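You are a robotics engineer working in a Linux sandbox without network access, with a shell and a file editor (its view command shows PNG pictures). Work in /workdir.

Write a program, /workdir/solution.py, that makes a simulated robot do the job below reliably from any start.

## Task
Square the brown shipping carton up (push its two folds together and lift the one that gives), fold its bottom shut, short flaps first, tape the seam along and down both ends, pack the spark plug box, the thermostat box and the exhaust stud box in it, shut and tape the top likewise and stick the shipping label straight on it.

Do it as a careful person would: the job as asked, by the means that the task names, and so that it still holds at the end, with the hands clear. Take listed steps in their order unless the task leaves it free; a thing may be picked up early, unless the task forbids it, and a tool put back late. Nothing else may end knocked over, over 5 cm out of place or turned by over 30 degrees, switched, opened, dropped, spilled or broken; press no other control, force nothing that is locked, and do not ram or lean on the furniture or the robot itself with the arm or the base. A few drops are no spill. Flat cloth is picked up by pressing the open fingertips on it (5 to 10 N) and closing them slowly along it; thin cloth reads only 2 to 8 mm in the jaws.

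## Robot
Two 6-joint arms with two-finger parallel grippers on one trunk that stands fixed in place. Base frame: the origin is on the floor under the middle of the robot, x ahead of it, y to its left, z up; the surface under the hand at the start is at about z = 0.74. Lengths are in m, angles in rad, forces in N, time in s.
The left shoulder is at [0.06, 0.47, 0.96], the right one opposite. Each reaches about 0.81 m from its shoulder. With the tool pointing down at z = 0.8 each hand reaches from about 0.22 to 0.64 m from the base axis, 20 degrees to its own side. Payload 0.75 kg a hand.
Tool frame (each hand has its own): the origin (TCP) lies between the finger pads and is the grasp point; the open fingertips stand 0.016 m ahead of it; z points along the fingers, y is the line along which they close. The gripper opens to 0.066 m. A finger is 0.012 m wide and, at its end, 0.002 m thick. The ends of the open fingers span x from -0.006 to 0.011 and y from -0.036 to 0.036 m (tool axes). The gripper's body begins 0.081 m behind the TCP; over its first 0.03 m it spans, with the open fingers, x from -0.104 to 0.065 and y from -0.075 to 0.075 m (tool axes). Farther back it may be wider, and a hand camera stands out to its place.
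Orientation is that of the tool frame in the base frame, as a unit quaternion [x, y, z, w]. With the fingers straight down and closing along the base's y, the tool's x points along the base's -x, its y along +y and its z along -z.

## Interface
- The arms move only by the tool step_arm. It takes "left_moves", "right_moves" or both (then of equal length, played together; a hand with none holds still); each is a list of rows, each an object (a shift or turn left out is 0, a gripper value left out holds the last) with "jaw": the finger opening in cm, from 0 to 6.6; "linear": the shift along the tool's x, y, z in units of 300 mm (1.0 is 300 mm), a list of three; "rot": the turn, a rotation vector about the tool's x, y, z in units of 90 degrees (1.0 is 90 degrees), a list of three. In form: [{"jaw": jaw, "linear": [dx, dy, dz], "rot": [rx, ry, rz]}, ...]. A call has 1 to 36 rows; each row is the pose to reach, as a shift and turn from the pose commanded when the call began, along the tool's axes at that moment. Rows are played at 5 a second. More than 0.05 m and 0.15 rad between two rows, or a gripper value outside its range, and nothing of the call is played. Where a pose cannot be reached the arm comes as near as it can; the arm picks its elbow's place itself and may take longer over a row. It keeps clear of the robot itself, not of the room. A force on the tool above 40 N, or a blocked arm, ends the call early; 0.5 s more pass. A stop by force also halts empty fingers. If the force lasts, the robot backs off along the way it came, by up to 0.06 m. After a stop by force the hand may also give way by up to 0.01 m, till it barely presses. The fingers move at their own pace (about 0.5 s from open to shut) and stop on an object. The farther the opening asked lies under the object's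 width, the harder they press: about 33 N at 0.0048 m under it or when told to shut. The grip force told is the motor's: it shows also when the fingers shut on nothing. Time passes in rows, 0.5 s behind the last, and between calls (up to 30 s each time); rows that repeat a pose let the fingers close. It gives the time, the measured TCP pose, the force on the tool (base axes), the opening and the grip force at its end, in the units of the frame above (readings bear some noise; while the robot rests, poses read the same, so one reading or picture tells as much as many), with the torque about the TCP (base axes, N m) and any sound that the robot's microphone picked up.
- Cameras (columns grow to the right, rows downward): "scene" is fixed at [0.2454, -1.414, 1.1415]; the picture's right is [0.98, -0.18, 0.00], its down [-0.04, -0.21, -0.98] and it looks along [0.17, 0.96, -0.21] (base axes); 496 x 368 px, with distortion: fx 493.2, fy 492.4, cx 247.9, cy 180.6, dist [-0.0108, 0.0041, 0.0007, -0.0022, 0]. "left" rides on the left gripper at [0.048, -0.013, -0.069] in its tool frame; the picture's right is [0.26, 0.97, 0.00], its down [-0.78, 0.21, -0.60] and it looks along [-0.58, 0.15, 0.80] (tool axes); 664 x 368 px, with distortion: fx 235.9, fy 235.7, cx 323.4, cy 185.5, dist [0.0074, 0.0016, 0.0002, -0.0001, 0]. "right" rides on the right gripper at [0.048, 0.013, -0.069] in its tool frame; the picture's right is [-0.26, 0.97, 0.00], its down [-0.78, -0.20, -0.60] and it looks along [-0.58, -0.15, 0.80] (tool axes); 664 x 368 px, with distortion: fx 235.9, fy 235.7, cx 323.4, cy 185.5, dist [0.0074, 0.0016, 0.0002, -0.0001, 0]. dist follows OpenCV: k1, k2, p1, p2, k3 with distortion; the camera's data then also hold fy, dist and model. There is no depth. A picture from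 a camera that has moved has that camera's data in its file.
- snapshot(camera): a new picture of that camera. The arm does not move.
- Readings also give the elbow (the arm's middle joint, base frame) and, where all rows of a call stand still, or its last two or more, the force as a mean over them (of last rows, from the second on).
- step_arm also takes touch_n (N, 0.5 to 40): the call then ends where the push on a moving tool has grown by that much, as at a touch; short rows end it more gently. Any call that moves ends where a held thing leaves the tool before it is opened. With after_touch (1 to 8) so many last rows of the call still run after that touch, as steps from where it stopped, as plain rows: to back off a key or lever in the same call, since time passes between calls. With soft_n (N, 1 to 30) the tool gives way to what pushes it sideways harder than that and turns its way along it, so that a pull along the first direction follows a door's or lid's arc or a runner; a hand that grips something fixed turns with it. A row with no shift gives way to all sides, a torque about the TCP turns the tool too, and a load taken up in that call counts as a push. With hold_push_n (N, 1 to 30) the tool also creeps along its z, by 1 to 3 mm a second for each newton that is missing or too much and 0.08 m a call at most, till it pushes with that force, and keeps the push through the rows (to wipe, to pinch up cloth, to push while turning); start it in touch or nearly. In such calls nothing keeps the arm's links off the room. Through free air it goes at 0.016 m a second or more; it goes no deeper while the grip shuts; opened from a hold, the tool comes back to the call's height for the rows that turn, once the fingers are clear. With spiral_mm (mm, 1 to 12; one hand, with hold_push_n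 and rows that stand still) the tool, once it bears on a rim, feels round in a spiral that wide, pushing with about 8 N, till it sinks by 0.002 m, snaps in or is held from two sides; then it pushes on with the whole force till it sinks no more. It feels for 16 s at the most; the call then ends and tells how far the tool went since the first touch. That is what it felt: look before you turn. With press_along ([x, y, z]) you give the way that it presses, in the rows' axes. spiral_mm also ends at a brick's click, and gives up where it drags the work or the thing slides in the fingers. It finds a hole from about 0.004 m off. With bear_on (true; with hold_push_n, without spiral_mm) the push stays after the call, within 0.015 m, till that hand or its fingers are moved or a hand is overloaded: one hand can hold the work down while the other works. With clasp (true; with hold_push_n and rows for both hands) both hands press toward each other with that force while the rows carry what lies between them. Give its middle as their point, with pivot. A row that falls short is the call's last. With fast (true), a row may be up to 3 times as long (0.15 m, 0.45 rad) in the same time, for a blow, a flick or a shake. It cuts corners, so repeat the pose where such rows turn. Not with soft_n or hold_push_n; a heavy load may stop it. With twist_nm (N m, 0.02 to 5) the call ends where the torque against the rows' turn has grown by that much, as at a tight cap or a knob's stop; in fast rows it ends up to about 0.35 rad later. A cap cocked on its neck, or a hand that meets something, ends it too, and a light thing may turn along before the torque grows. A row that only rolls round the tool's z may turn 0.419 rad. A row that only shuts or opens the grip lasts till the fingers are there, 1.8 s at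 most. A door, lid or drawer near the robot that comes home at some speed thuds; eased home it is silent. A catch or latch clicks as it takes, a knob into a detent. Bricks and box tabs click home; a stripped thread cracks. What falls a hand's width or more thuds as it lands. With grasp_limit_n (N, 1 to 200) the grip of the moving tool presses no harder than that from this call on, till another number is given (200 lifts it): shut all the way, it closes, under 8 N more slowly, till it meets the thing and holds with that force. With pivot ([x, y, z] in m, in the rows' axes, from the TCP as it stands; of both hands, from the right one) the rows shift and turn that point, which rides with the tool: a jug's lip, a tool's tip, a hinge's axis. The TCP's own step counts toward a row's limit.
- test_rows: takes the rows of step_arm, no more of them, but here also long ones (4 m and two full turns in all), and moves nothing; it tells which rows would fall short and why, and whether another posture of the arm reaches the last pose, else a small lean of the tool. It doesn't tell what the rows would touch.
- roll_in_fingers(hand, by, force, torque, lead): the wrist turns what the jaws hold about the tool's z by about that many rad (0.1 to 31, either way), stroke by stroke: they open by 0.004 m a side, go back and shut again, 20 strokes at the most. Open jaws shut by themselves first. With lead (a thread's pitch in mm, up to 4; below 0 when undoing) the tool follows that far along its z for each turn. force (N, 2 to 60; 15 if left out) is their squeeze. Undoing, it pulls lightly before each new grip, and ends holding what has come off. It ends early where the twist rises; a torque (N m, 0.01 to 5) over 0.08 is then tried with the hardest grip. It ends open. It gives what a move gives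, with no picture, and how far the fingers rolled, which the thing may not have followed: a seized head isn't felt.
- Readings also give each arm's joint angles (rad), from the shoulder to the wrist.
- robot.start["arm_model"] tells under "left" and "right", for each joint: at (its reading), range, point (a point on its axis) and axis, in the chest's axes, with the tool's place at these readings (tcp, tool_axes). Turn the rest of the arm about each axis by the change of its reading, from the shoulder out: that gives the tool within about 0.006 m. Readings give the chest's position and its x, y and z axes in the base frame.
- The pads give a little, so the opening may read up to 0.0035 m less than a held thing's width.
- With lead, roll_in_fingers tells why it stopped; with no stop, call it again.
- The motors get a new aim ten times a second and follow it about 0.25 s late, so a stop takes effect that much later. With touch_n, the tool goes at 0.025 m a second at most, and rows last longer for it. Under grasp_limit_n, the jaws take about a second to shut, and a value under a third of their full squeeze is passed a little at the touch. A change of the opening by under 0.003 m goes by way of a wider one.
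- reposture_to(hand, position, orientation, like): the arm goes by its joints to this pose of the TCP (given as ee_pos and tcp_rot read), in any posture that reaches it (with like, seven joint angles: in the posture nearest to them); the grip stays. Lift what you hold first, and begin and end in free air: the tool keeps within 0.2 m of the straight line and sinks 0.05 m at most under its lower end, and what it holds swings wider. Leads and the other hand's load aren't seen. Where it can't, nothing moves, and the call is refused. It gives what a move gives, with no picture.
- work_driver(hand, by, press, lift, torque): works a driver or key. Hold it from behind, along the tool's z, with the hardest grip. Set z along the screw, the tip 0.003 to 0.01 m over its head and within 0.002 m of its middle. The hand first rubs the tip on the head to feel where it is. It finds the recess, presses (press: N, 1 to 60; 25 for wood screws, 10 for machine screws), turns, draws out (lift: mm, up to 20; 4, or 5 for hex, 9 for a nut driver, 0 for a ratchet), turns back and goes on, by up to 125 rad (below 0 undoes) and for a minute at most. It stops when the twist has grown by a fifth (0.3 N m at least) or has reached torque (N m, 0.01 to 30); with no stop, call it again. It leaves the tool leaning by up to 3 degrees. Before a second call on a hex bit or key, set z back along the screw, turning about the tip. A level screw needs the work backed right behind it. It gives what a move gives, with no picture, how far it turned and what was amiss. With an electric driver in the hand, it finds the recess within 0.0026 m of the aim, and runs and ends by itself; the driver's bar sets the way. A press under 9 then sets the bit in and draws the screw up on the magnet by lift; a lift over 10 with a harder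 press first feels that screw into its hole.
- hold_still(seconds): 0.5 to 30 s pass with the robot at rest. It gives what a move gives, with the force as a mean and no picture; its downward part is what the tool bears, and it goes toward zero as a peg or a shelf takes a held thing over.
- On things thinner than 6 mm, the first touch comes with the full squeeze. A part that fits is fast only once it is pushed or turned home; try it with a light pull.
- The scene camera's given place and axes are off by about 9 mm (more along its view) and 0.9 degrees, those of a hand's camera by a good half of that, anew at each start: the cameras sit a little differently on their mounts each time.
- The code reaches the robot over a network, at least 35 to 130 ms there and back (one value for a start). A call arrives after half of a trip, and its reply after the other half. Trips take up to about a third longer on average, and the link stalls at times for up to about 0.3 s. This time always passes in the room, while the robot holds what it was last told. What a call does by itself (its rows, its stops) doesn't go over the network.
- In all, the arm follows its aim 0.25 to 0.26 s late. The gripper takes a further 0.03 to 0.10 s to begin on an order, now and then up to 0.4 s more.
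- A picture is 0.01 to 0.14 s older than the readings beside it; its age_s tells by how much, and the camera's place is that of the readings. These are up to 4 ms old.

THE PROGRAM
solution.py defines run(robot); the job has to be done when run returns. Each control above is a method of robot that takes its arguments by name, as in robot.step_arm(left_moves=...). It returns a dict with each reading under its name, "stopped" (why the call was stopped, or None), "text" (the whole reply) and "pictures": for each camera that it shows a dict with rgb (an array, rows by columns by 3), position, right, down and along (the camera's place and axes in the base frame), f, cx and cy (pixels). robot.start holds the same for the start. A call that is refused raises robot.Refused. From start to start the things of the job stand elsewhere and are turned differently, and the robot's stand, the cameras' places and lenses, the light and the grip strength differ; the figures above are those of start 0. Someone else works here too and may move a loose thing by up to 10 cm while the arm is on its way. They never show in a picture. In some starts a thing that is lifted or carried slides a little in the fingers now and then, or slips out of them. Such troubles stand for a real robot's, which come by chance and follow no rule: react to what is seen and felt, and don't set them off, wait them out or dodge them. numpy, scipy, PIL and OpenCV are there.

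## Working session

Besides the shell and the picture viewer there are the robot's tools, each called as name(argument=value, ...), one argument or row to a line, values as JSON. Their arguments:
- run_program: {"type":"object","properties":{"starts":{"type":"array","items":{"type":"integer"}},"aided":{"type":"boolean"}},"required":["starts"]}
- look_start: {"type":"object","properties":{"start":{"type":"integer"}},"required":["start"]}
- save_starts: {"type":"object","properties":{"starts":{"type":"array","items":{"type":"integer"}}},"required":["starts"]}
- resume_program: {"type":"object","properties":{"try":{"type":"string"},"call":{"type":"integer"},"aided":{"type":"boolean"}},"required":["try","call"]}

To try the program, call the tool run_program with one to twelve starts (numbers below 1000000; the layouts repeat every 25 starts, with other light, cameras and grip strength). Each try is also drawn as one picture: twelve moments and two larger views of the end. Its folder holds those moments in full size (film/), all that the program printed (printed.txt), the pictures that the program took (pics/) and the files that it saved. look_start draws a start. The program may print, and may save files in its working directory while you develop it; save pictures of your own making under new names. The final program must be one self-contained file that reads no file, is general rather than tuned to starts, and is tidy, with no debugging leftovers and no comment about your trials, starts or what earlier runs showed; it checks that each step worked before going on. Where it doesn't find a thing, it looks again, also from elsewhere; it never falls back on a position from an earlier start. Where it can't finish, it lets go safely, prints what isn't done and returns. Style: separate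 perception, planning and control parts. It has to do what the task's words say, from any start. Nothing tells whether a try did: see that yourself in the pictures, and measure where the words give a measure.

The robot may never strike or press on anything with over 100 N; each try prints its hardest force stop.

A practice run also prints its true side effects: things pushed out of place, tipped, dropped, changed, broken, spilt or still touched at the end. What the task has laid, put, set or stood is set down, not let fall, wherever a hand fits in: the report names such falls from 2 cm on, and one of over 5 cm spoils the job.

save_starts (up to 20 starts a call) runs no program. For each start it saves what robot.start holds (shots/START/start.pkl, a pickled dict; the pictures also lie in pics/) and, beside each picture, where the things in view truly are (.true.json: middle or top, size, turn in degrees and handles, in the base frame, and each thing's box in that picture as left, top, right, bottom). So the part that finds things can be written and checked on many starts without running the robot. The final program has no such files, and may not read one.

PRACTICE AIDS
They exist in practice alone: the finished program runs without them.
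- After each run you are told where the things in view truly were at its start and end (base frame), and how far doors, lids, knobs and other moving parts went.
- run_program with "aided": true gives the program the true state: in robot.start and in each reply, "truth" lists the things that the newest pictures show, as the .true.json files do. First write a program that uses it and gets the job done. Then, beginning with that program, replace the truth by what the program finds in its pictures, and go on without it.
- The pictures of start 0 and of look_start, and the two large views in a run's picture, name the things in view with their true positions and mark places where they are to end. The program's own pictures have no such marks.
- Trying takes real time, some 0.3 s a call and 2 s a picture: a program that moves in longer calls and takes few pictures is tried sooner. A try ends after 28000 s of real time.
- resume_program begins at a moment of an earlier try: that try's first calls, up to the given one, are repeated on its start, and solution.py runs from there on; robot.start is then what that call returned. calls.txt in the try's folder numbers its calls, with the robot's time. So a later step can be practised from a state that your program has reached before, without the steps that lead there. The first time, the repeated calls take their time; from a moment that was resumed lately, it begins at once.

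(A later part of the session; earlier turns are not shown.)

```bash
cd /workdir && cat src/k_moves.py
```

```text
# =============================================================================
# Planning: manoeuvres
# =============================================================================

SHUT = 0.002
SPRUNG_BACK = 72 * DEG


def between(x, xs, *columns):
    """Each column's value at x."""
    return [np.interp(x, xs, column) for column in columns]


class Manoeuvre:
    """The plan of one step. ways holds each working arm's key poses and jaws its opening; cartons lists the
    shapes that the carton takes meanwhile."""
    cartons = ()

    def __init__(self, ways, jaws):
        self.ways, self.jaws = ways, jaws

    @cached_property
    def postures(self):
        """For each arm, its ease and the wrist's bend."""
        return {arm: arm.chain.best_bend(way) for arm, way in self.ways.items()}

    @cached_property
    def volume(self):
        """The room that hands and carton take."""
        hands = [hand_spheres(self.jaws[arm]).at(pose).rows for arm, way in self.ways.items() for pose in way]
        rows = np.vstack(hands + [panel.spheres.rows for carton in self.cartons for panel in carton.panels()])
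        return Spheres(rows)

    def merit(self, fixtures, at_least=-1.0):
        """1 or more if it is within easy reach and well clear of the fixtures; below 0 it is cramped."""
        ease = min(ease for ease, _ in self.postures.values()) / (10 * DEG)
        return ease if ease <= at_least else min(ease, (self.volume.gaps(fixtures).min() - 0.008) / 0.015)


class Shove:
    """A push on an edge of the flat carton, along an azimuth of its frame. Off the middle it also turns the carton."""
    GYRATION = 0.11

    def __init__(self, azimuth, aside, distance):
        self.azimuth, self.distance = azimuth, distance
        along, across, half = direction(azimuth), direction(azimuth + np.pi / 2), vec(FLAT_HALF, LONG_CREASE + FLAP, 0)
        offset = aside * (abs(across @ half) - 0.047) + 1e-6
        self.point = offset * across - along * half
        self.pivot, self.lever = -self.GYRATION ** 2 / offset * across, offset + self.GYRATION ** 2 / offset
        self.result = self.motion(1)

    def motion(self, share):
        return Pose(self.pivot, rot_z(-share * self.distance / self.lever)) @ Pose(-self.pivot)


class Sliding(Manoeuvre):
    """Two fingertips that brush the table give the flat carton a Shove."""

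    def __init__(self, arm, flat, shove, dip, roll):
        self.arm, self.flat, self.shove, self.R = arm, flat, shove, pointing(shove.azimuth, dip, roll)
        self.goal = flat @ shove.result
        self.ways = {arm: [self.push(0, 0.018) + 0.07 * EZ, self.push(0, 0.018), self.push(1), self.push(1, 0.02) + 0.05 * EZ]}
        self.jaws = {arm: JAW_OPEN}

    def push(self, share, gap=0.005):
        point = self.shove.point - gap * direction(self.shove.azimuth) - 0.001 * EZ
        return self.flat @ self.shove.motion(share) @ tips_at(point, self.R)


class Shifting(Manoeuvre):
    """Both hands press lightly on the flat carton's folds and slide it between them."""
    last = 1

    def __init__(self, arms, flat, goal, dips):
        self.flat, self.goal, self.dips = flat, goal, dict(zip(arms, vec(*dips) * DEG))
        self.ways = {arm: [self.clasp(arm, 0, 0.015) + 0.07 * EZ, self.clasp(arm, 0, 0.012), self.clasp(arm, 0.5),
                           self.clasp(arm, 1), self.clasp(arm, 1, 0.02)] for arm in arms}
        self.jaws = dict.fromkeys(arms, JAW_OPEN)

    def clasp(self, arm, stage, gap=0.0):
        R = pointing(np.pi * (arm.name == "right"), self.dips[arm])
        return self.flat.toward(self.goal, stage) @ tips_at(vec(-arm.chain.side * (FLAT_HALF + 0.005 + gap), 0, -0.001), R)


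class Squaring(Manoeuvre):
    """The left fingers stop the flat carton's low fold. One right finger pushes the raised fold against them and
    lifts it; then the other bears on the top and bends the carton past square, so that it stays open."""
    SPAN = 0.055
    LIFTING_TIP, BEARING_TIP, STOPPING_TIP = vec(0.004, -SPAN / 2, 0.016), vec(0.004, SPAN / 2 + 0.001, 0.016), vec(-0.001, 0, 0.016)

    def __init__(self, arms, flat):
        self.flat = flat
        left, right = arms
        self.ways = {left: [self.stop(0.012, 0.06), self.stop(0.012, 0.004), self.stop(0.002, 0.006, 94 * DEG)],
                     right: [self.push(0.014, 0.07), self.push(0, 0.008), *(self.lift(a * DEG) for a in (20, 45, 75, 94)),
                             *(self.bend(stage) for stage in range(6))]}
        self.ways[left].append(self.ways[left][-1] @ Pose(-0.1 * EZ))
        self.jaws = {left: 0.06, right: self.SPAN}
        self.cartons = [lying_carton(flat, angle * DEG) for angle in (2, 90, 130)]

    @staticmethod
    def result(flat):
        return lying_carton(flat @ Pose(0.025 * EX), SPRUNG_BACK)

    def stop(self, gap, height, opened=0.0):
        R = pointing(0, np.interp(opened / DEG, (6, 45, 100), (67, 47, 41)) * DEG)
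        return self.flat @ Pose(vec(-FLAT_HALF - gap, 0, height) - R @ self.STOPPING_TIP, R)

    def right_hand(self, point, dip, tip):
        R = pointing(np.pi, dip, np.pi / 2)
        return self.flat @ Pose(point - R @ tip, R)

    def push(self, gap, height):
        return self.right_hand(vec(FLAT_HALF + gap, 0, height), 69 * DEG, self.LIFTING_TIP)

    @staticmethod
    def fold(opened):
        return vec(FLAT_HALF - WIDTH + WIDTH * np.cos(opened), 0, BOARD + WIDTH * np.sin(opened))

    def lift(self, opened, squeeze=0.025, lean=0.0):
        x, z, dip = between(opened / DEG, (6, 30, 60, 90), (-squeeze, -0.008, -0.003, 0),
                            (-0.001, -0.003, -0.006, -0.006), (69, 63, 55, 55))
        return self.right_hand(self.fold(opened) + (x, 0, z), dip * DEG + lean, self.LIFTING_TIP)

    def bend(self, stage):
        opened, shift, press, dip = between(stage, range(6), (94, 110, 130, 110, 90, 70), (0, 0, 0.02, 0.02, 0.02, 0.02),
                                            (0.015, 0.015, 0.008, 0.004, 0.002, 0), (92, 100, 100, 100, 92, 92))
        return self.right_hand(self.fold(opened * DEG) + (shift - self.SPAN, 0, BOARD - press), dip * DEG, self.BEARING_TIP)


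class Standing(Manoeuvre):
    """A hand pinches the lying carton's upper flap, at a slant to its edge, and stands the carton on end."""
    LIFT = 0.018

    def __init__(self, arm, carton, station, slant, camera_up):
        self.arm, self.carton, self.goal = arm, carton, station
        side = arm.chain.side
        R = axes((-side * np.sin(slant), 0, -np.cos(slant)), x=side * (-1 if camera_up else 1) * EX)
        self.pinch = tips_at(vec(0.02 * side, -BOARD / 2, FLAP - 0.03), R)
        astride = tips_at(carton.flap(2)(self.pinch(FINGERTIP)) - 0.005 * EZ, self.hold(0).R)
        self.ways = {arm: [astride @ Pose(-0.06 * EZ) - 0.02 * EZ, astride, *(self.hold(share) for share in np.linspace(0, 1, 6)),
                           self.hold(1) @ Pose(-0.06 * EZ)]}
        self.jaws = {arm: 0.055}
        self.cartons = [self.carton_at(share, sag).resting() for share in np.linspace(0.2, 1, 5) for sag in (0.15, 0)]

    def carton_at(self, share, sag=0.0):
        """The carton at a share of its way; as it hangs from the flap, its turn may stay behind by the share sag."""
        start = self.carton.pose
        pose = Pose(start.toward(self.goal, share).p, start.toward(self.goal, share - sag).R)
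        return self.carton.moved(pose).resting(self.LIFT * min(1, 2 * share))

    def hold(self, share):
        return self.carton_at(share).flap(2, 0, -26 * DEG * max(0, 1 - 3 * share)) @ self.pinch


class ShortFolding(Manoeuvre):
    """Each hand pushes the short flap on its side far enough in that it stays; this also squares the carton."""
    start, OVERBEND = 0, 158 * DEG

    def __init__(self, arms, carton):
        self.carton = carton
        self.ways = {arm: [self.push(arm, 0, 0.035) + 0.04 * EZ, self.push(arm, 0, 0.012), self.push(arm, np.pi / 2),
                           self.push(arm, self.OVERBEND)] for arm in arms}
        self.jaws, self.cartons = dict.fromkeys(arms, SHUT), [carton]

    def push(self, arm, angle, gap=0.0):
        squared = (np.pi / 2 - self.carton.skew) * np.clip(angle / (70 * DEG), 0, 1)
        carton = Carton(self.carton.pose @ Pose(R=rot_z(-squared / 4)), self.carton.skew + squared)
        out, dip = between(angle / DEG, (0, 45, 90, 130, 150), (0.055, 0.055, 0.04, 0.036, 0.034), (45, 57, 70, 85, 85))
        k = end_wall(arm)
        R = pointing(heading(carton.wall(k).R[:, 1]), dip * DEG, -arm.chain.side * np.pi / 2)
        return tips_at(carton.flap(k, 0, angle)((0, -BOARD - 0.002 - gap, out)), R)


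def end_wall(arm):
    return 3 if arm.name == "left" else 1


def long_wall(arm):
    return 2 if arm.name == "left" else 0


class LongFolding(Manoeuvre):
    """The left hand folds the far long flap down and the right hand the near one."""

    def __init__(self, arms, carton):
        self.carton = carton
        self.start = min(-1 * DEG, carton.flaps[0, ::2].min())
        self.ways = {arm: [self.push(arm, self.start, 0.016) + 0.06 * EZ, self.push(arm, self.start, 0.016), self.push(arm, 0),
                           self.push(arm, 100 * DEG)] for arm in arms}
        self.jaws, self.cartons = dict(zip(arms, (SHUT, JAW_OPEN))), [carton]

    def push(self, arm, angle, gap=0.0):
        """Where the flap leans outward, the fingertips keep below its edge and the fingers' sides push."""
        yaw, turn = self.carton.pose.yaw, np.interp(angle / DEG, (0, 70), (22, 10)) * DEG
        R = pointing(yaw - turn, 40 * DEG, -np.pi / 2) if arm.name == "left" else pointing(yaw + np.pi / 2, 60 * DEG)
        edge = self.carton.flap(long_wall(arm), 0, angle) @ Pose(FLAP * EZ, rot_x(min(0, angle)))
        return tips_at(edge((0, -BOARD - 0.005 - gap, -0.02 + 0.004 * min(0, angle))), R)


class Splaying(Manoeuvre):
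    """Both hands bend the long flaps outward, to make room for the hand that packs."""
    start, OVERBEND, REST = 0, -100 * DEG, -52 * DEG

    def __init__(self, arms, carton):
        self.carton = carton
        self.ways = {arm: [self.push(arm, 0, 0.025) + 0.05 * EZ, self.push(arm, 0, 0.025), self.push(arm, self.OVERBEND)]
                     for arm in arms}
        self.jaws, self.cartons = dict.fromkeys(arms, SHUT), [carton.folded(0, self.OVERBEND)]

    def push(self, arm, angle, gap=0.0):
        R = pointing(self.carton.pose.yaw + np.pi * (arm.name == "right"), 55 * DEG)
        return tips_at(self.carton.flap(long_wall(arm), 0, angle)((0, 0.002 + gap, 0.06)), R)


class Clasping(Manoeuvre):
    """Both hands press their open fingertips on the carton's ends and take it through some poses."""

    def __init__(self, arms, carton, poses, tilts, rolls, height):
        self.carton, self.poses, self.tilts, self.height = carton, poses, vec(*tilts) * DEG, height
        self.rolls, self.last = dict(zip(arms, vec(*rolls) * DEG)), len(poses) - 1
        self.ways = {arm: [self.clasp(arm, 0, 0.05) + 0.04 * EZ, *(self.clasp(arm, stage) for stage in range(len(poses))),
                           self.clasp(arm, self.last, 0.03)] for arm in arms}
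        self.jaws, self.cartons = dict.fromkeys(arms, 0.06), [carton.moved(pose) for pose in poses]

    def clasp(self, arm, stage, gap=0.0):
        k = min(int(stage), self.last - 1)
        wall = self.carton.moved(self.poses[k].toward(self.poses[k + 1], stage - k)).wall(end_wall(arm))
        tilt = np.interp(stage, range(len(self.tilts)), self.tilts)
        R = wall.R @ axes(EY, x=-EZ) @ rot_z(self.rolls[arm]) @ rot_y(tilt)
        return tips_at(wall((0, -BOARD - gap - 0.004 * abs(np.sin(tilt)), self.height)), R)


def carrying(arms, carton, station, tilt=30, rolls=(-20, 20)):
    goal = Pose((*station.p[:2], carton.pose.p[2] + 0.003), station.R)
    return Clasping(arms, carton, [carton.pose, goal], (tilt, tilt), rolls, -0.005)


def turning_over(arms, carton, station, roll=-40):
    aloft = on_table(min(station.p[0], 0.38), -0.06, -np.pi / 2, 0.2)
    poses = [carton.pose, *(aloft @ Pose(R=rot_x(-angle * DEG)) for angle in (0, 60, 120, 180)),
             *(station @ Pose(height * EZ, rot_x(np.pi)) for height in (0.09, 0.052))]
    return Clasping(arms, carton, poses, (30, 25, 8, -8, -25, -35, -35), (roll, 20), -0.015)


class Taping(Manoeuvre):
    """The right hand rolls the gun up the carton's right end, along the seam and down the left end, and leans it
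    back onto its blade. The left hand holds the flaps down ahead of the roller, then steadies the carton's edge.
    The roller's stations give its place along the carton and above its top, in mm, and the gun's lean in degrees."""
    GRIP = tips_at(vec(-0.172, 0.035, -0.023), pointing(0, 57 * DEG))
    READY, START = (155, -35, 22), (133, -60, 16)
    PRESSED, UP, ON_THE_WALL, OFF_THE_WALL = (101, -54, 12), (101, -3, 16), 122, (150, -3, 22)
    ONTO_THE_TOP = [(109, 14, 18), (102, 21, 18), (88, 16, 18), (83, -5, 17), (10, -6, 16)]
    ALONG = [(-40, -6, 28), (-90, -6, 45)]
    OVER_THE_EDGE = [(-118, -6, 50), (-133, 0, 53), (-122, -10, 59), (-106, -16, 64)]
    TAIL, SAG = 58, 5
    FIRMLY = -0.042
    CUT = [(-106, -46, 58), (-106, -50, 50), (-106, -53, 42)]
    CUT_HARDER = [(-104, -58, 35)]
    AWAY = [(-160, -50, 42), (-160, 40, 28)]

    def __init__(self, arms, carton, grip=GRIP):
        self.top, self.grip = carton.top, grip
        left, right = arms
        stations = [self.READY, self.START, *self.ONTO_THE_TOP[::2], *self.ALONG, (-140, -10, 60), *self.AWAY]
        self.ways = {left: [self.hold_flaps(0.075), self.hold_flaps(0)], right: [self.roller(*s) for s in stations]}
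        self.jaws, self.cartons = {left: JAW_OPEN, right: 0.022}, [carton]
        self.steadying = Manoeuvre({left: [self.steady(0.02), self.steady(0)]}, {left: SHUT})

    def within_reach(self, arm, x, z, lean):
        """The pose for a station, or short of it if that would stretch the arm."""
        poses = [self.roller(x + short, z, lean) for short in range(0, 60, 3)]
        return next((pose for pose in poses if not arm.chain.stretched_by(pose)), poses[0])

    def roller(self, x, z, lean):
        return self.top @ Pose(vec(x, self.SAG, z) / 1000, axes(-EY, x=-EZ) @ rot_z(lean * DEG)) @ self.grip

    def hold_flaps(self, height):
        R = pointing(0, 42 * DEG)
        return self.top @ Pose(vec(-0.06, 0, height) - R @ vec(0.011, 0, 0.016), R)

    def steady(self, height):
        return self.top @ tips_at(vec(-0.07, 0.062, height), pointing(-40 * DEG, 30 * DEG, np.pi))


class Peeling(Manoeuvre):
    """A hand pinches the label's free end from above and below and draws it off the feeder."""
    PINCH = Pose(-0.035 * EX)

    def __init__(self, arm, label, askew, roll):
        self.arm, self.askew, self.roll = arm, askew, roll
        pinch = tips_at(self.PINCH.p, pointing(askew, 14 * DEG, roll))
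        way = [pinch - 0.045 * direction(askew, 10 * DEG)] + [pinch + vec(x, 0, z) for x, z in (
            (0, 0), (-0.01, 0.003), (-0.04, 0.01), (-0.085, 0.02), (-0.105, 0.05))]
        self.ways, self.jaws = {arm: [label @ pose for pose in way]}, {arm: 0.03}


class Labelling(Manoeuvre):
    """The holder lays the label on a top flap, free end first, and keeps its own body beyond the carton's end.
    The presser presses the label on, from that end. hold is the holder's pose in the label's frame."""
    DROOP = Peeling.PINCH @ Pose(R=rot_y(10 * DEG)) @ Peeling.PINCH.inverse()
    WHILE_HELD, WHEN_FREE = np.linspace(0.04, 0.004, 4), np.linspace(-0.008, -0.044, 4)

    def __init__(self, peeling, presser, carton, flap, turn, dip, roll):
        self.holder, self.presser, self.pressing = peeling.arm, presser, pointing(np.pi, dip, roll)
        self.hold = tips_at(Peeling.PINCH.p, pointing(peeling.askew, 0, peeling.roll))
        self.pitch = 21 * DEG / np.cos(peeling.askew)
        self.spot = carton.top @ Pose(0.038 * flap * EY, rot_z(turn)) @ Pose(-0.055 * abs(peeling.askew) * EX)
        self.ways = {self.holder: [self.lay(-0.02, 0.085), self.lay(-0.035, 0.008), self.lay(-0.13, 0.04)],
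                     presser: [self.press(0.11, 0.08), self.press(0.04, 0), self.press(-0.044, 0)]}
        self.jaws = {self.holder: 0.0, presser: 0.04}

    def lay(self, x, height):
        return self.spot @ Pose((x, 0, height), rot_y(self.pitch)) @ Peeling.PINCH.inverse() @ self.hold

    def press(self, x, height):
        return self.spot @ tips_at(vec(x, 0, height + 0.003), self.pressing)
```

```bash
cd /workdir && cat src/p_job.py | head -330
```

```text
# =============================================================================
# The job
# =============================================================================

STAYS_OPEN = 50 * DEG
# A picture that shows something quite unexpected can also make a fit break down.
TROUBLES = (Failure, ArithmeticError, LookupError, ValueError, cv2.error)


class Job:
    """The steps of the job. Each looks before it acts and checks its result, so that it can be tried again."""

    def __init__(self, robot):
        self.world = World()
        self.pilot = Pilot(robot, self.world)
        self.lookout = Lookout(self.pilot, self.world)
        self.left, self.right = self.arms = self.pilot.arms
        self.squaring_station = self.folding_station = self.taping_station = None
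        self.grasp = self.gun_home = self.labelling = None
        self.manoeuvres = []
        self.squeeze = 0.022

    def steps(self):
        closing = [("fold the short flaps", self.fold_short_flaps), ("fold the long flaps", self.fold_long_flaps),
                   ("tape the seam", self.tape_seam)]
        return [("look over the table", self.lay_out), ("square the carton up", self.square_up),
                ("stand the carton up", self.stand_up), *((f"{what} of the bottom", step) for what, step in closing),
                ("turn the carton over", self.turn_over), ("spread the top flaps", self.splay),
                *((f"pack the {name}", partial(self.pack, name)) for name in PACKING),
                *((f"{what} of the top", step) for what, step in closing), ("stick the label on", self.stick_label)]

    def insist(self, step, tries=5):
        for left in reversed(range(tries)):
            try:
                self.put_back()
                return step()
            except TROUBLES as trouble:
                note("TROUBLE", repr(trouble)[:90], where())
                self.withdraw()
                if not left:
                    raise

    def withdraw(self):
        """Draw the hands away from whatever they were doing."""
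        self.pilot.halt()
        self.lookout.in_doubt = True
        for arm in self.arms:
            with suppress(Failure):
                self.pilot.retreat([arm], 0.04, 0.03)

    def put_back(self):
        """Return a box or the tape gun that a failed try has left in a hand or out of its place."""
        if self.world.carried and self.grasp.arm.held_width:
            self.set_down(self.grasp.arm, self.grasp.pose, HOVER, JAW_OPEN)
        self.world.carried = None
        if self.gun_home:
            self.return_gun()

    def leave(self):
        """Set down what the hands still hold and take them clear."""
        for chore in (self.put_back, self.put_back, partial(self.pilot.begin, {})):
            try:
                chore()
            except TROUBLES:
                self.withdraw()

    # ---- making room

    def lay_out(self):
        self.lookout.survey()
        world, arms = self.world, self.arms
        self.taping_station, taping = plan_taping_station(arms, world.table, world.furniture)
        self.folding_station, folding = plan_folding_station(arms, world.table, world.fixtures, self.taping_station)
        self.squaring_station, squaring = plan_squaring_station(arms, world.table, world.fixtures, self.folding_station)
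        self.manoeuvres = taping + folding + squaring
        probe("survey")

    def clear_table(self, manoeuvres):
        """Put aside the boxes that are in the way of these manoeuvres."""
        for _ in range(8):
            plan = plan_clearing(self.arms, self.world, manoeuvres, self.folding_station)
            if not plan:
                return
            name, grasp, place = plan
            grasp = grasp.adapted(self.lookout.goods(name))
            if grasp:
                self.take(name, grasp)
                self.set_down(grasp.arm, place.pose @ grasp.hold, HOVER, JAW_OPEN)
                self.world.goods[name] = place
                probe(name)
        raise Failure("the boxes do not stay out of the way")

    def take(self, name, grasp):
        pilot, arm = self.pilot, grasp.arm
        pilot.begin({arm: [grasp.pose + HOVER * EZ, grasp.pose]}, jaws={arm: JAW_OPEN}, within=0.003)
        seen = find_goods(name, [pilot.look(arm)], self.world.table)
        probe(name, seen)
        if seen and not grasp.adapted(seen):
            self.world.goods[name] = seen
            raise Failure(f"the {name} has been moved")
        pilot.travel({arm: grasp.pose}, SLOW, within=0.002)
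        pilot.seize(arm, name, grasp.box.size[0], 0.007, JAW_OPEN)
        self.grasp, self.world.carried = grasp, name
        arm.load = Block(grasp.hold.inverse(), grasp.box.size + 0.01).spheres
        pilot.move({arm: grasp.pose + HOVER * EZ})

    def set_down(self, arm, pose, height, jaw):
        """Lower a box from this height until it rests on something, and let it go."""
        pilot = self.pilot
        pilot.go({arm: [pose + height * EZ, pose]}, within=0.003)
        pilot.travel({arm: pose + 0.045 * EZ}, BRISK, within=0.002)
        for above in (0.022, 0):
            pilot.move({arm: pose + above * EZ}, SLOW)
            if arm.lag[2] < -0.01:
                pilot.move({arm: arm.aim - (arm.lag[2] + 0.003) * EZ}, SLOW)
                break
        pilot.grip(arm, jaw)
        self.world.carried = None
        pilot.move({arm: [arm.aim @ Pose(-0.025 * EZ), pose + height * EZ]})

    # ---- erecting the carton

    def place_flat_carton(self):
        """Slide the flat carton to where both hands can work on it; gives its pose."""
        world, pilot, flat = self.world, self.pilot, self.lookout.calibration.carton
        for _ in range(7):
            self.clear_table(self.manoeuvres + list(slidings(self.arms, world, flat, self.squaring_station)))
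            flat = self.lookout.flat_carton(flat)
            shift, turn = flat.gap(self.squaring_station)
            if shift < 0.02 and turn < 5 * DEG:
                return flat
            plan = plan_sliding(self.arms, world, flat, self.squaring_station)
            pilot.begin(plan.ways, jaws=plan.jaws)
            self.lookout.confirm_carton(next(iter(plan.ways)))
            if isinstance(plan, Shifting):
                self.bear(plan, 0.008, [(1, SLOW)], rises=(0.002, 0.004))
                pilot.retreat(self.arms, 0.0, 0.05)
            else:
                arm, way = plan.arm, plan.ways[plan.arm]
                rise = (pilot.touch_table({arm: way[1]})[0] + 0.003) * EZ
                pilot.queue({arm: way[1] + rise}, SLOW)
                pilot.queue({arm: plan.push(0) + rise}, SLOW)
                pilot.move({arm: lambda share: plan.push(share) + rise}, SLOW)
                pilot.move({arm: [plan.push(1, 0.015) + rise, way[-1]]})
            flat = plan.goal
        raise Failure("the flat carton does not slide into place")

    def square_up(self):
        carton = self.lookout.known_carton() if self.lookout.foreseen else self.world.carton
        if carton.skew < STAYS_OPEN:
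            carton = self.open_carton(self.place_flat_carton() if carton.skew < 10 * DEG else flat_under(carton))
        if carton.skew < STAYS_OPEN:
            raise Failure("the carton has not stayed open")

    def open_carton(self, flat):
        """Push the folds together, lift the one that gives and bend the carton past square; gives the carton."""
        pilot, (left, right) = self.pilot, self.arms
        plan = Squaring(self.arms, flat)
        pilot.begin(plan.ways, jaws=plan.jaws)
        self.lookout.confirm_carton(left)
        self.lookout.foreseen = [opened_up := Squaring.result(flat)]
        left_height, right_height = pilot.touch_table({left: plan.stop(0.011, 0), right: plan.push(0.014, 0)})
        pilot.queue({left: plan.stop(0.001, left_height)}, CREEP)
        pilot.move({left: plan.stop(0.001, left_height - 0.002)}, CREEP)
        pilot.travel({right: plan.push(0.008, right_height + 0.008)}, CREEP, within=0.001)
        pilot.move({right: plan.push(-0.011, right_height + 0.009)}, CREEP)
        met = flat.local(right.pose(plan.LIFTING_TIP))[0] - FLAT_HALF
        probe("state", "met", round(met, 4), round(left_height, 4), round(right_height, 4))
        felt = Squaring(self.arms, flat @ Pose((met, 0, right_height)))
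        self.squeeze += 0.003
        pilot.move({right: felt.push(-self.squeeze, 0.019)}, CREEP / 2)
        probe("state", "squeezed")
        for start, end in pairwise(vec(6, 20, 45, 75, 94) * DEG):
            pilot.move({left: plan.stop(0.001, left_height + 0.002 * min(1.5, end) - 0.001, end),
                        right: span(partial(felt.lift, squeeze=self.squeeze), start, end)}, SLOW)
            probe("state", "lift")
        pilot.queue({right: span(lambda lean: felt.lift(94 * DEG, lean=lean), 0, 31 * DEG)}, SLOW)
        pilot.move({right: felt.bend(0)}, CREEP)
        pilot.queue({left: plan.ways[left][-1]})
        for stage in range(5):
            pilot.move({right: span(felt.bend, stage, stage + 1)}, SLOW)
            probe("state", "bend")
        pilot.retreat([right], 0.0, 0.06)
        return self.lookout.carton(opened_up)

    def stand_up(self):
        pilot, carton = self.pilot, self.lookout.known_carton()
        if carton.upright:
            return
        plan = plan_standing(self.arms, self.world.things, carton, self.folding_station)
        arm, way = plan.arm, plan.ways[plan.arm]
        pilot.begin(plan.ways, jaws=plan.jaws)
        self.lookout.confirm_carton(arm)
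        pilot.travel({arm: way[1]}, SLOW, within=0.002)
        pilot.queue({arm: plan.hold(0)}, SLOW, jaws={arm: 0.012})
        pilot.seize(arm, "flap", BOARD, 0.0025, plan.jaws[arm])
        probe("state", "pinched", arm.name, arm.opening)
        self.lookout.foreseen = plan.cartons[-1:]
        try:
            pilot.move({arm: plan.hold})
            pilot.move({arm: plan.hold(1) - (plan.LIFT + 0.001) * EZ}, CREEP)
            probe("state", "stood")
        finally:
            pilot.grip(arm, 0.04)
        pilot.move({arm: way[-1]})
        if not self.lookout.carton(plan.cartons[-1]).upright:
            raise Failure("the carton does not stand")

    # ---- moving it between the hands

    def bear(self, plan, squeeze, legs, rises=()):
        """Clasp the carton, take it through the plan's stages, each leg at its speed, and let go.
        Fingertips that start on the table first rise off it, where they would jam."""
        gap, start = self.pilot.clasp(plan, squeeze), 0
        rises = {arm: (rise - min(0, arm.lag[2])) * EZ for arm, rise in zip(self.arms, rises)}

        def pose(arm, stage):
            return plan.clasp(arm, stage, gap) + rises.get(arm, 0)
        probe("state", "clasped", round(gap, 4))
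        self.pilot.queue({arm: pose(arm, 0) for arm in rises}, CREEP)
        for end, speed in legs:
            self.pilot.move({arm: span(partial(pose, arm), start, end) for arm in self.arms}, speed)
            probe("state", "borne")
            start = end
        self.pilot.move({arm: plan.ways[arm][-1] + rises.get(arm, 0) for arm in self.arms}, SLOW)

    def bring_to(self, station, within=0.02, work=None):
        """Carry the upright carton to a station, unless it is there or the work can be done where it is; gives the carton."""
        for _ in range(3):
            carton = self.lookout.known_carton()
            shift, turn = station_of(carton).gap(station)
            if max(shift, 0.2 * turn) < within or work and work(self.arms, carton).merit(self.world.things) > 0.3:
                return carton
            plan = plan_carrying(self.arms, self.world.things, carton, station)
            self.pilot.begin(plan.ways, jaws=plan.jaws)
            self.lookout.confirm_carton(self.left)
            self.bear(plan, 0.01, [(1, SLOW)])
            self.lookout.carton(plan.cartons[-1].resting())
        raise Failure("the carton does not follow the hands")

    def turn_over(self):
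        if self.lookout.known_carton().flaps[1].min() > SHUT_FLAP:
            return
        plan = plan_turning(self.arms, self.world.things, self.bring_to(self.taping_station, 0.03), self.folding_station)
        self.pilot.begin(plan.ways, jaws=plan.jaws)
        self.lookout.confirm_carton(self.left)
        self.lookout.foreseen = [turned := plan.cartons[-1].turned_over().resting()]
        self.bear(plan, 0.016, [(1, SLOW), (5, BRISK), (6, CREEP)])
        if self.lookout.carton(turned).flaps[1].min() < SHUT_FLAP:
            raise Failure("the carton has not turned over")

    # ---- flaps

    def swing_flaps(self, plan, start, end, rounds=0):
        paths = {arm: span(partial(plan.push, arm), start, end) for arm in self.arms}
        self.pilot.press(paths, rounds) if rounds else self.pilot.move(paths, SLOW)
        probe("state", "swing", round(end / DEG))

    def reach_flaps(self, plan):
        self.pilot.begin(plan.ways, jaws=plan.jaws)
        self.lookout.confirm_carton(self.left)
        self.pilot.travel({arm: way[1] for arm, way in plan.ways.items()}, BRISK, within=0.002)
        self.pilot.queue({arm: plan.push(arm, plan.start) for arm in self.arms}, SLOW)

    def fold_short_flaps(self):
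        carton = self.bring_to(self.folding_station, 0.03, ShortFolding)
        plan = ShortFolding(self.arms, carton)
        self.reach_flaps(plan)
        self.swing_flaps(plan, 0, np.pi / 2, 2)
        self.swing_flaps(plan, np.pi / 2, plan.OVERBEND, 2)
        self.swing_flaps(plan, plan.OVERBEND, 70 * DEG)
        self.pilot.retreat(self.arms, 0.06, 0.0)
        squared = Carton(carton.pose, np.pi / 2, carton.flaps)
        if self.lookout.carton(squared.folded(np.pi / 2, carton.flaps[0, 0])).flaps[0, 1::2].min() < 45 * DEG:
            raise Failure("a short flap has sprung open")

    def fold_long_flaps(self):
        carton = self.bring_to(self.folding_station, 0.03)
        plan = LongFolding(self.arms, carton)
        self.reach_flaps(plan)
        for start, end in pairwise((plan.start, 0, 100 * DEG, 40 * DEG)):
            self.swing_flaps(plan, start, end)
        self.pilot.retreat(self.arms, 0.0, 0.04)
        if self.lookout.carton(carton.folded(np.pi / 2, 40 * DEG)).flaps[0].min() < 25 * DEG:
            raise Failure("a long flap has sprung open")

    def splay(self):
        carton = self.bring_to(self.folding_station)
        plan = Splaying(self.arms, carton)
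        self.reach_flaps(plan)
        self.swing_flaps(plan, 0, plan.OVERBEND, 1)
        self.swing_flaps(plan, plan.OVERBEND, -30 * DEG)
        self.pilot.retreat(self.arms, 0.0, 0.05)
        if self.lookout.carton(carton.folded(0, plan.REST)).flaps[0, ::2].max() > -35 * DEG:
            raise Failure("a long flap has not stayed out")

    # ---- packing

    def pack(self, name):
        world, lookout = self.world, self.lookout
        if not (lookout.in_doubt and lookout.packed(name)):
            self.put_in(name, self.bring_to(self.folding_station, 0.035))
            if not lookout.packed(name):
                raise Failure(f"the {name} is not in the carton")
        probe(name, None, "packed")
        del world.goods[name]

    def put_in(self, name, carton):
        box = self.lookout.goods(name)
        plan = plan_packing(self.arms[:1], box, name, carton, self.world.obstacles(box))
        if not plan:
            self.clear_table(self.manoeuvres)
            raise Failure(f"the {name} could not be packed from where it was")
        grasp, pose = plan
        self.take(name, grasp)
        self.pilot.go({grasp.arm: [pose + 0.16 * EZ, pose]})
        self.lookout.confirm_carton(grasp.arm)
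        self.set_down(grasp.arm, pose, 0.16, box.size[0] + 0.008)

    # ---- taping

    def tape_seam(self):
        if self.lookout.in_doubt and self.lookout.taped():
            return
        plan = Taping(self.arms, self.bring_to(self.taping_station, 0.015))
        self.take_gun(self.lookout.gun(), plan.postures[self.right][1])
        self.pilot.go({self.right: plan.ways[self.right]}, BRISK, within=0.002)
        plan = Taping(self.arms, self.world.carton, self.lookout.gun_in_hand(plan))
```

```bash
cd /workdir && cat src/p_job.py | tail -n +331; cat src/q_run.py
```

```text
        self.hold_flaps(plan)
        self.cut_tape(self.lay_tape(self.anchor_tape(plan)))
        self.return_gun()
        if not self.lookout.taped():
            raise Failure("the tape does not cover the seam and both ends")

    def take_gun(self, gun, bend=None):
        pilot, arm, pose = self.pilot, self.right, gun @ Taping.GRIP
        pilot.go({arm: [pose @ Pose(-0.06 * EZ), pose]}, jaws={arm: 0.044}, bend=bend)
        if not gun_lies_at(pilot.look(arm), gun):
            raise Failure("the tape gun has been moved")
        self.gun_home = self.gun_home or gun
        pilot.travel({arm: pose}, SLOW, within=0.001)
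        pilot.seize(arm, "tape gun's handle", 0.022, 0.004, 0.044)
        arm.load, self.world.gun = GUN.at(Taping.GRIP.inverse()), None
        pilot.move({arm: pose + 0.06 * EZ}, SLOW)

    def return_gun(self):
        for _ in range(3):
            if self.right.held_width:
                self.set_gun_down()
            gun = self.lookout.gun()
            shift, turn = (gun @ Taping.GRIP).gap(self.gun_home @ Taping.GRIP)
            if shift < 0.022 and turn < 12 * DEG:
                self.gun_home = None
                return
            self.take_gun(gun)
        raise Failure("the tape gun is not back in its place")

    def set_gun_down(self):
        pilot, arm, pose = self.pilot, self.right, self.gun_home @ Taping.GRIP
        pilot.begin({arm: [pose + 0.07 * EZ, pose]}, BRISK, bend=arm.bend)
        pilot.move({arm: pose + 0.04 * EZ}, SLOW)
        with suppress(Blocked):
            pilot.move({arm: pose + 0.001 * EZ}, CREEP / 2, touch_n=15)
        probe("state", "gun down", (arm.pose.p - pose.p).round(3))
        pilot.grip(arm, 0.044)
        self.world.gun = self.gun_home
        pilot.move({arm: arm.aim @ Pose(-0.05 * EZ)}, SLOW)

    def hold_flaps(self, plan):
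        pilot, arm = self.pilot, self.left
        pilot.go({arm: plan.ways[arm]}, within=0.002)
        self.lookout.confirm_carton(arm)
        pilot.move({arm: plan.hold_flaps(0)}, SLOW)
        pilot.grip(arm, 0.04)
        pilot.move({arm: plan.hold_flaps(plan.FIRMLY)}, CREEP)
        probe("state", "holding")
        self.world.carton = self.world.carton.folded(np.pi / 2, np.pi / 2)

    def anchor_tape(self, plan):
        """Roll the tape's end onto the carton; once it sticks, the tape is heard to rip off its roll.
        Gives the plan as corrected by where the roller has met the carton."""
        pilot = self.pilot
        for _ in range(3):
            pilot.travel({self.right: plan.roller(*plan.START)}, SLOW, within=0.002)
            pilot.heard = ""
            x, _ = self.roll(plan, [plan.PRESSED])
            plan = self.follow_carton(plan, x - plan.ON_THE_WALL)
            self.roll(plan, [plan.UP])
            probe("state", "heard", pilot.heard)
            if "rip" in pilot.heard:
                return plan
            pilot.queue({self.right: [plan.roller(*plan.OFF_THE_WALL), plan.roller(*plan.READY)]}, SLOW)
        raise Failure("the tape's end does not stick")

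    def lay_tape(self, plan):
        """Roll the tape along the seam and down the far end; gives the plan as corrected on the way."""
        self.roll(plan, plan.ONTO_THE_TOP)
        self.steady_carton(plan)
        _, on_top = self.roll(plan, plan.ALONG, SLOW)
        for _ in range(3):
            _, height = self.roll(plan, plan.OVER_THE_EDGE)
            if height < on_top - 8:
                break
            plan = self.follow_carton(plan, -12)
        x, z, lean = plan.OVER_THE_EDGE[-1]
        while height > 3 - plan.TAIL and z > -plan.TAIL:
            z -= min(12, height + plan.TAIL)
            _, height = self.roll(plan, [(x, z, lean)])
        return plan

    def steady_carton(self, plan):
        """Take the left hand out of the gun's way and press it on the carton's edge."""
        pilot, arm = self.pilot, self.left
        pilot.move({arm: plan.hold_flaps(0.02) @ Pose(-0.03 * EZ)})
        pilot.go(plan.steadying.ways, jaws=plan.steadying.jaws, within=0.002)
        pilot.queue({arm: plan.steady(0)}, SLOW)
        with suppress(Blocked):
            pilot.move({arm: plan.steady(plan.FIRMLY)}, CREEP)
        probe("state", "steady")

    def cut_tape(self, plan):
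        pilot = self.pilot
        self.roll(plan, plan.CUT)
        if "snap" not in pilot.heard:
            self.roll(plan, plan.CUT_HARDER)
        self.roll(plan, plan.AWAY[:1])
        pilot.move({self.right: plan.roller(*plan.AWAY[1])})
        pilot.move({self.left: plan.steady(0.03)})

    def follow_carton(self, plan, shift):
        """The plan for a carton that stands farther along its length by so many mm."""
        self.world.carton = carton = self.world.carton.moved(self.world.carton.pose @ Pose(shift / 1000 * EX))
        return Taping(self.arms, carton, plan.grip)

    def roll(self, plan, stations, speed=CREEP):
        """Take the roller through stations, steering it back onto the seam; gives where it has got to, in mm.
        It carries on after a stop, since the tape ties the gun to the carton until it is cut."""
        arm, across = self.right, plan.top.R[:, 1]
        for station in stations:
            aside = 0.8 * np.clip(arm.lag @ across, -0.012, 0.012)
            with suppress(Blocked):
                self.pilot.move({arm: plan.within_reach(arm, *station) + aside * across}, speed)
            if not arm.held_width:
                raise Failure("the tape gun has slipped out of the fingers")
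            probe("roller", plan, station)
        return 1000 * plan.top.local((arm.pose @ plan.grip.inverse()).p)[::2]

    # ---- the label

    def stick_label(self):
        plan = self.labelling or self.peel_label()
        if plan.holder.loaded:
            self.aim_label(plan)
            self.lay_label(plan)
        else:
            self.pilot.begin({plan.presser: plan.ways[plan.presser]}, jaws={plan.presser: plan.jaws[plan.presser]})
            self.dab(plan, plan.WHILE_HELD)
        self.dab(plan, plan.WHEN_FREE)
        self.pilot.move({plan.presser: [plan.press(plan.WHEN_FREE[-1], 0.02), plan.ways[plan.presser][0]]})
        if abs(self.lookout.label_on_carton(plan).yaw) > 8 * DEG:
            print("The label is on, but not straight.")

    def peel_label(self):
        """Draw the label off the feeder; gives the plan for sticking it on."""
        self.lookout.known_carton()
        pilot, carton = self.pilot, self.bring_to(plan_labelling_station(self.arms, self.world))
        label = self.lookout.label_on_feeder()
        if not label:
            raise Failure("there is no label on the feeder")
        peeling, plan = plan_labelling(self.arms, carton, label)
        arm, way = peeling.arm, peeling.ways[peeling.arm]
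        pilot.begin(peeling.ways, jaws=peeling.jaws, within=0.002)
        pilot.travel({arm: way[1]}, SLOW, within=0.001)
        pilot.grip(arm, 0.0)
        self.labelling, arm.load = plan, Block(plan.hold.inverse() @ Pose(-0.02 * EZ), LABEL.size + 0.04 * EZ).spheres
        pilot.move({arm: way[2:]}, CREEP)
        return plan

    def aim_label(self, plan):
        """Bring the label over its spot, and see how it sits in the fingers."""
        self.pilot.go(plan.ways, BRISK, jaws=plan.jaws, within=0.002)
        hold = self.lookout.label_in_hand(plan)
        if not hold:
            if self.lookout.label_on_feeder():
                self.labelling = None
                self.pilot.grip(plan.holder, JAW_OPEN)
                raise Failure("the label has stayed on the feeder")
            self.pilot.go(plan.ways, BRISK, jaws=plan.jaws, within=0.002)
        self.lookout.confirm_carton(plan.presser)
        plan.hold = hold or plan.hold

    def lay_label(self, plan):
        """Lay the label down and press its free end on; then the holder slips out from under the other."""
        pilot, holder = self.pilot, plan.holder
        pilot.travel({holder: plan.lay(-0.02, 0.065)}, SLOW, within=0.002)
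        pilot.move({holder: [plan.lay(-0.022, 0.045), plan.lay(-0.031, 0.025), plan.lay(-0.035, 0.008)]}, CREEP)
        probe("state", "laid")
        pilot.travel({plan.presser: plan.press(plan.WHILE_HELD[0], 0.015)}, within=0.002)
        self.dab(plan, plan.WHILE_HELD)
        holder.let_go()
        pilot.move({holder: plan.lay(-0.035, 0.012)}, CREEP, jaws={holder: 0.008})
        pilot.queue({holder: plan.lay(-0.07, 0.016)}, CREEP)
        pilot.move({holder: plan.lay(-0.13, 0.04)})

    def dab(self, plan, places):
        """Press the fingertips on the label at each place; a stroke would drag the light carton along."""
        arm = plan.presser
        for x in places:
            self.pilot.queue({arm: [plan.press(plan.spot.local(arm.aim(FINGERTIP))[0], 0.008), plan.press(x, 0.008)]}, SLOW)
            self.pilot.move({arm: plan.press(x, -0.007)}, CREEP)
        probe("state", "dabbed")


def run(robot):
    job = Job(robot)
    steps = job.steps()
    try:
        while steps:
            job.insist(steps[0][1])
            del steps[0]
    except TROUBLES as trouble:
        print(f"Stopped, because {trouble}. Not done: {'; '.join(what for what, _ in steps)}.")
    job.leave()
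```

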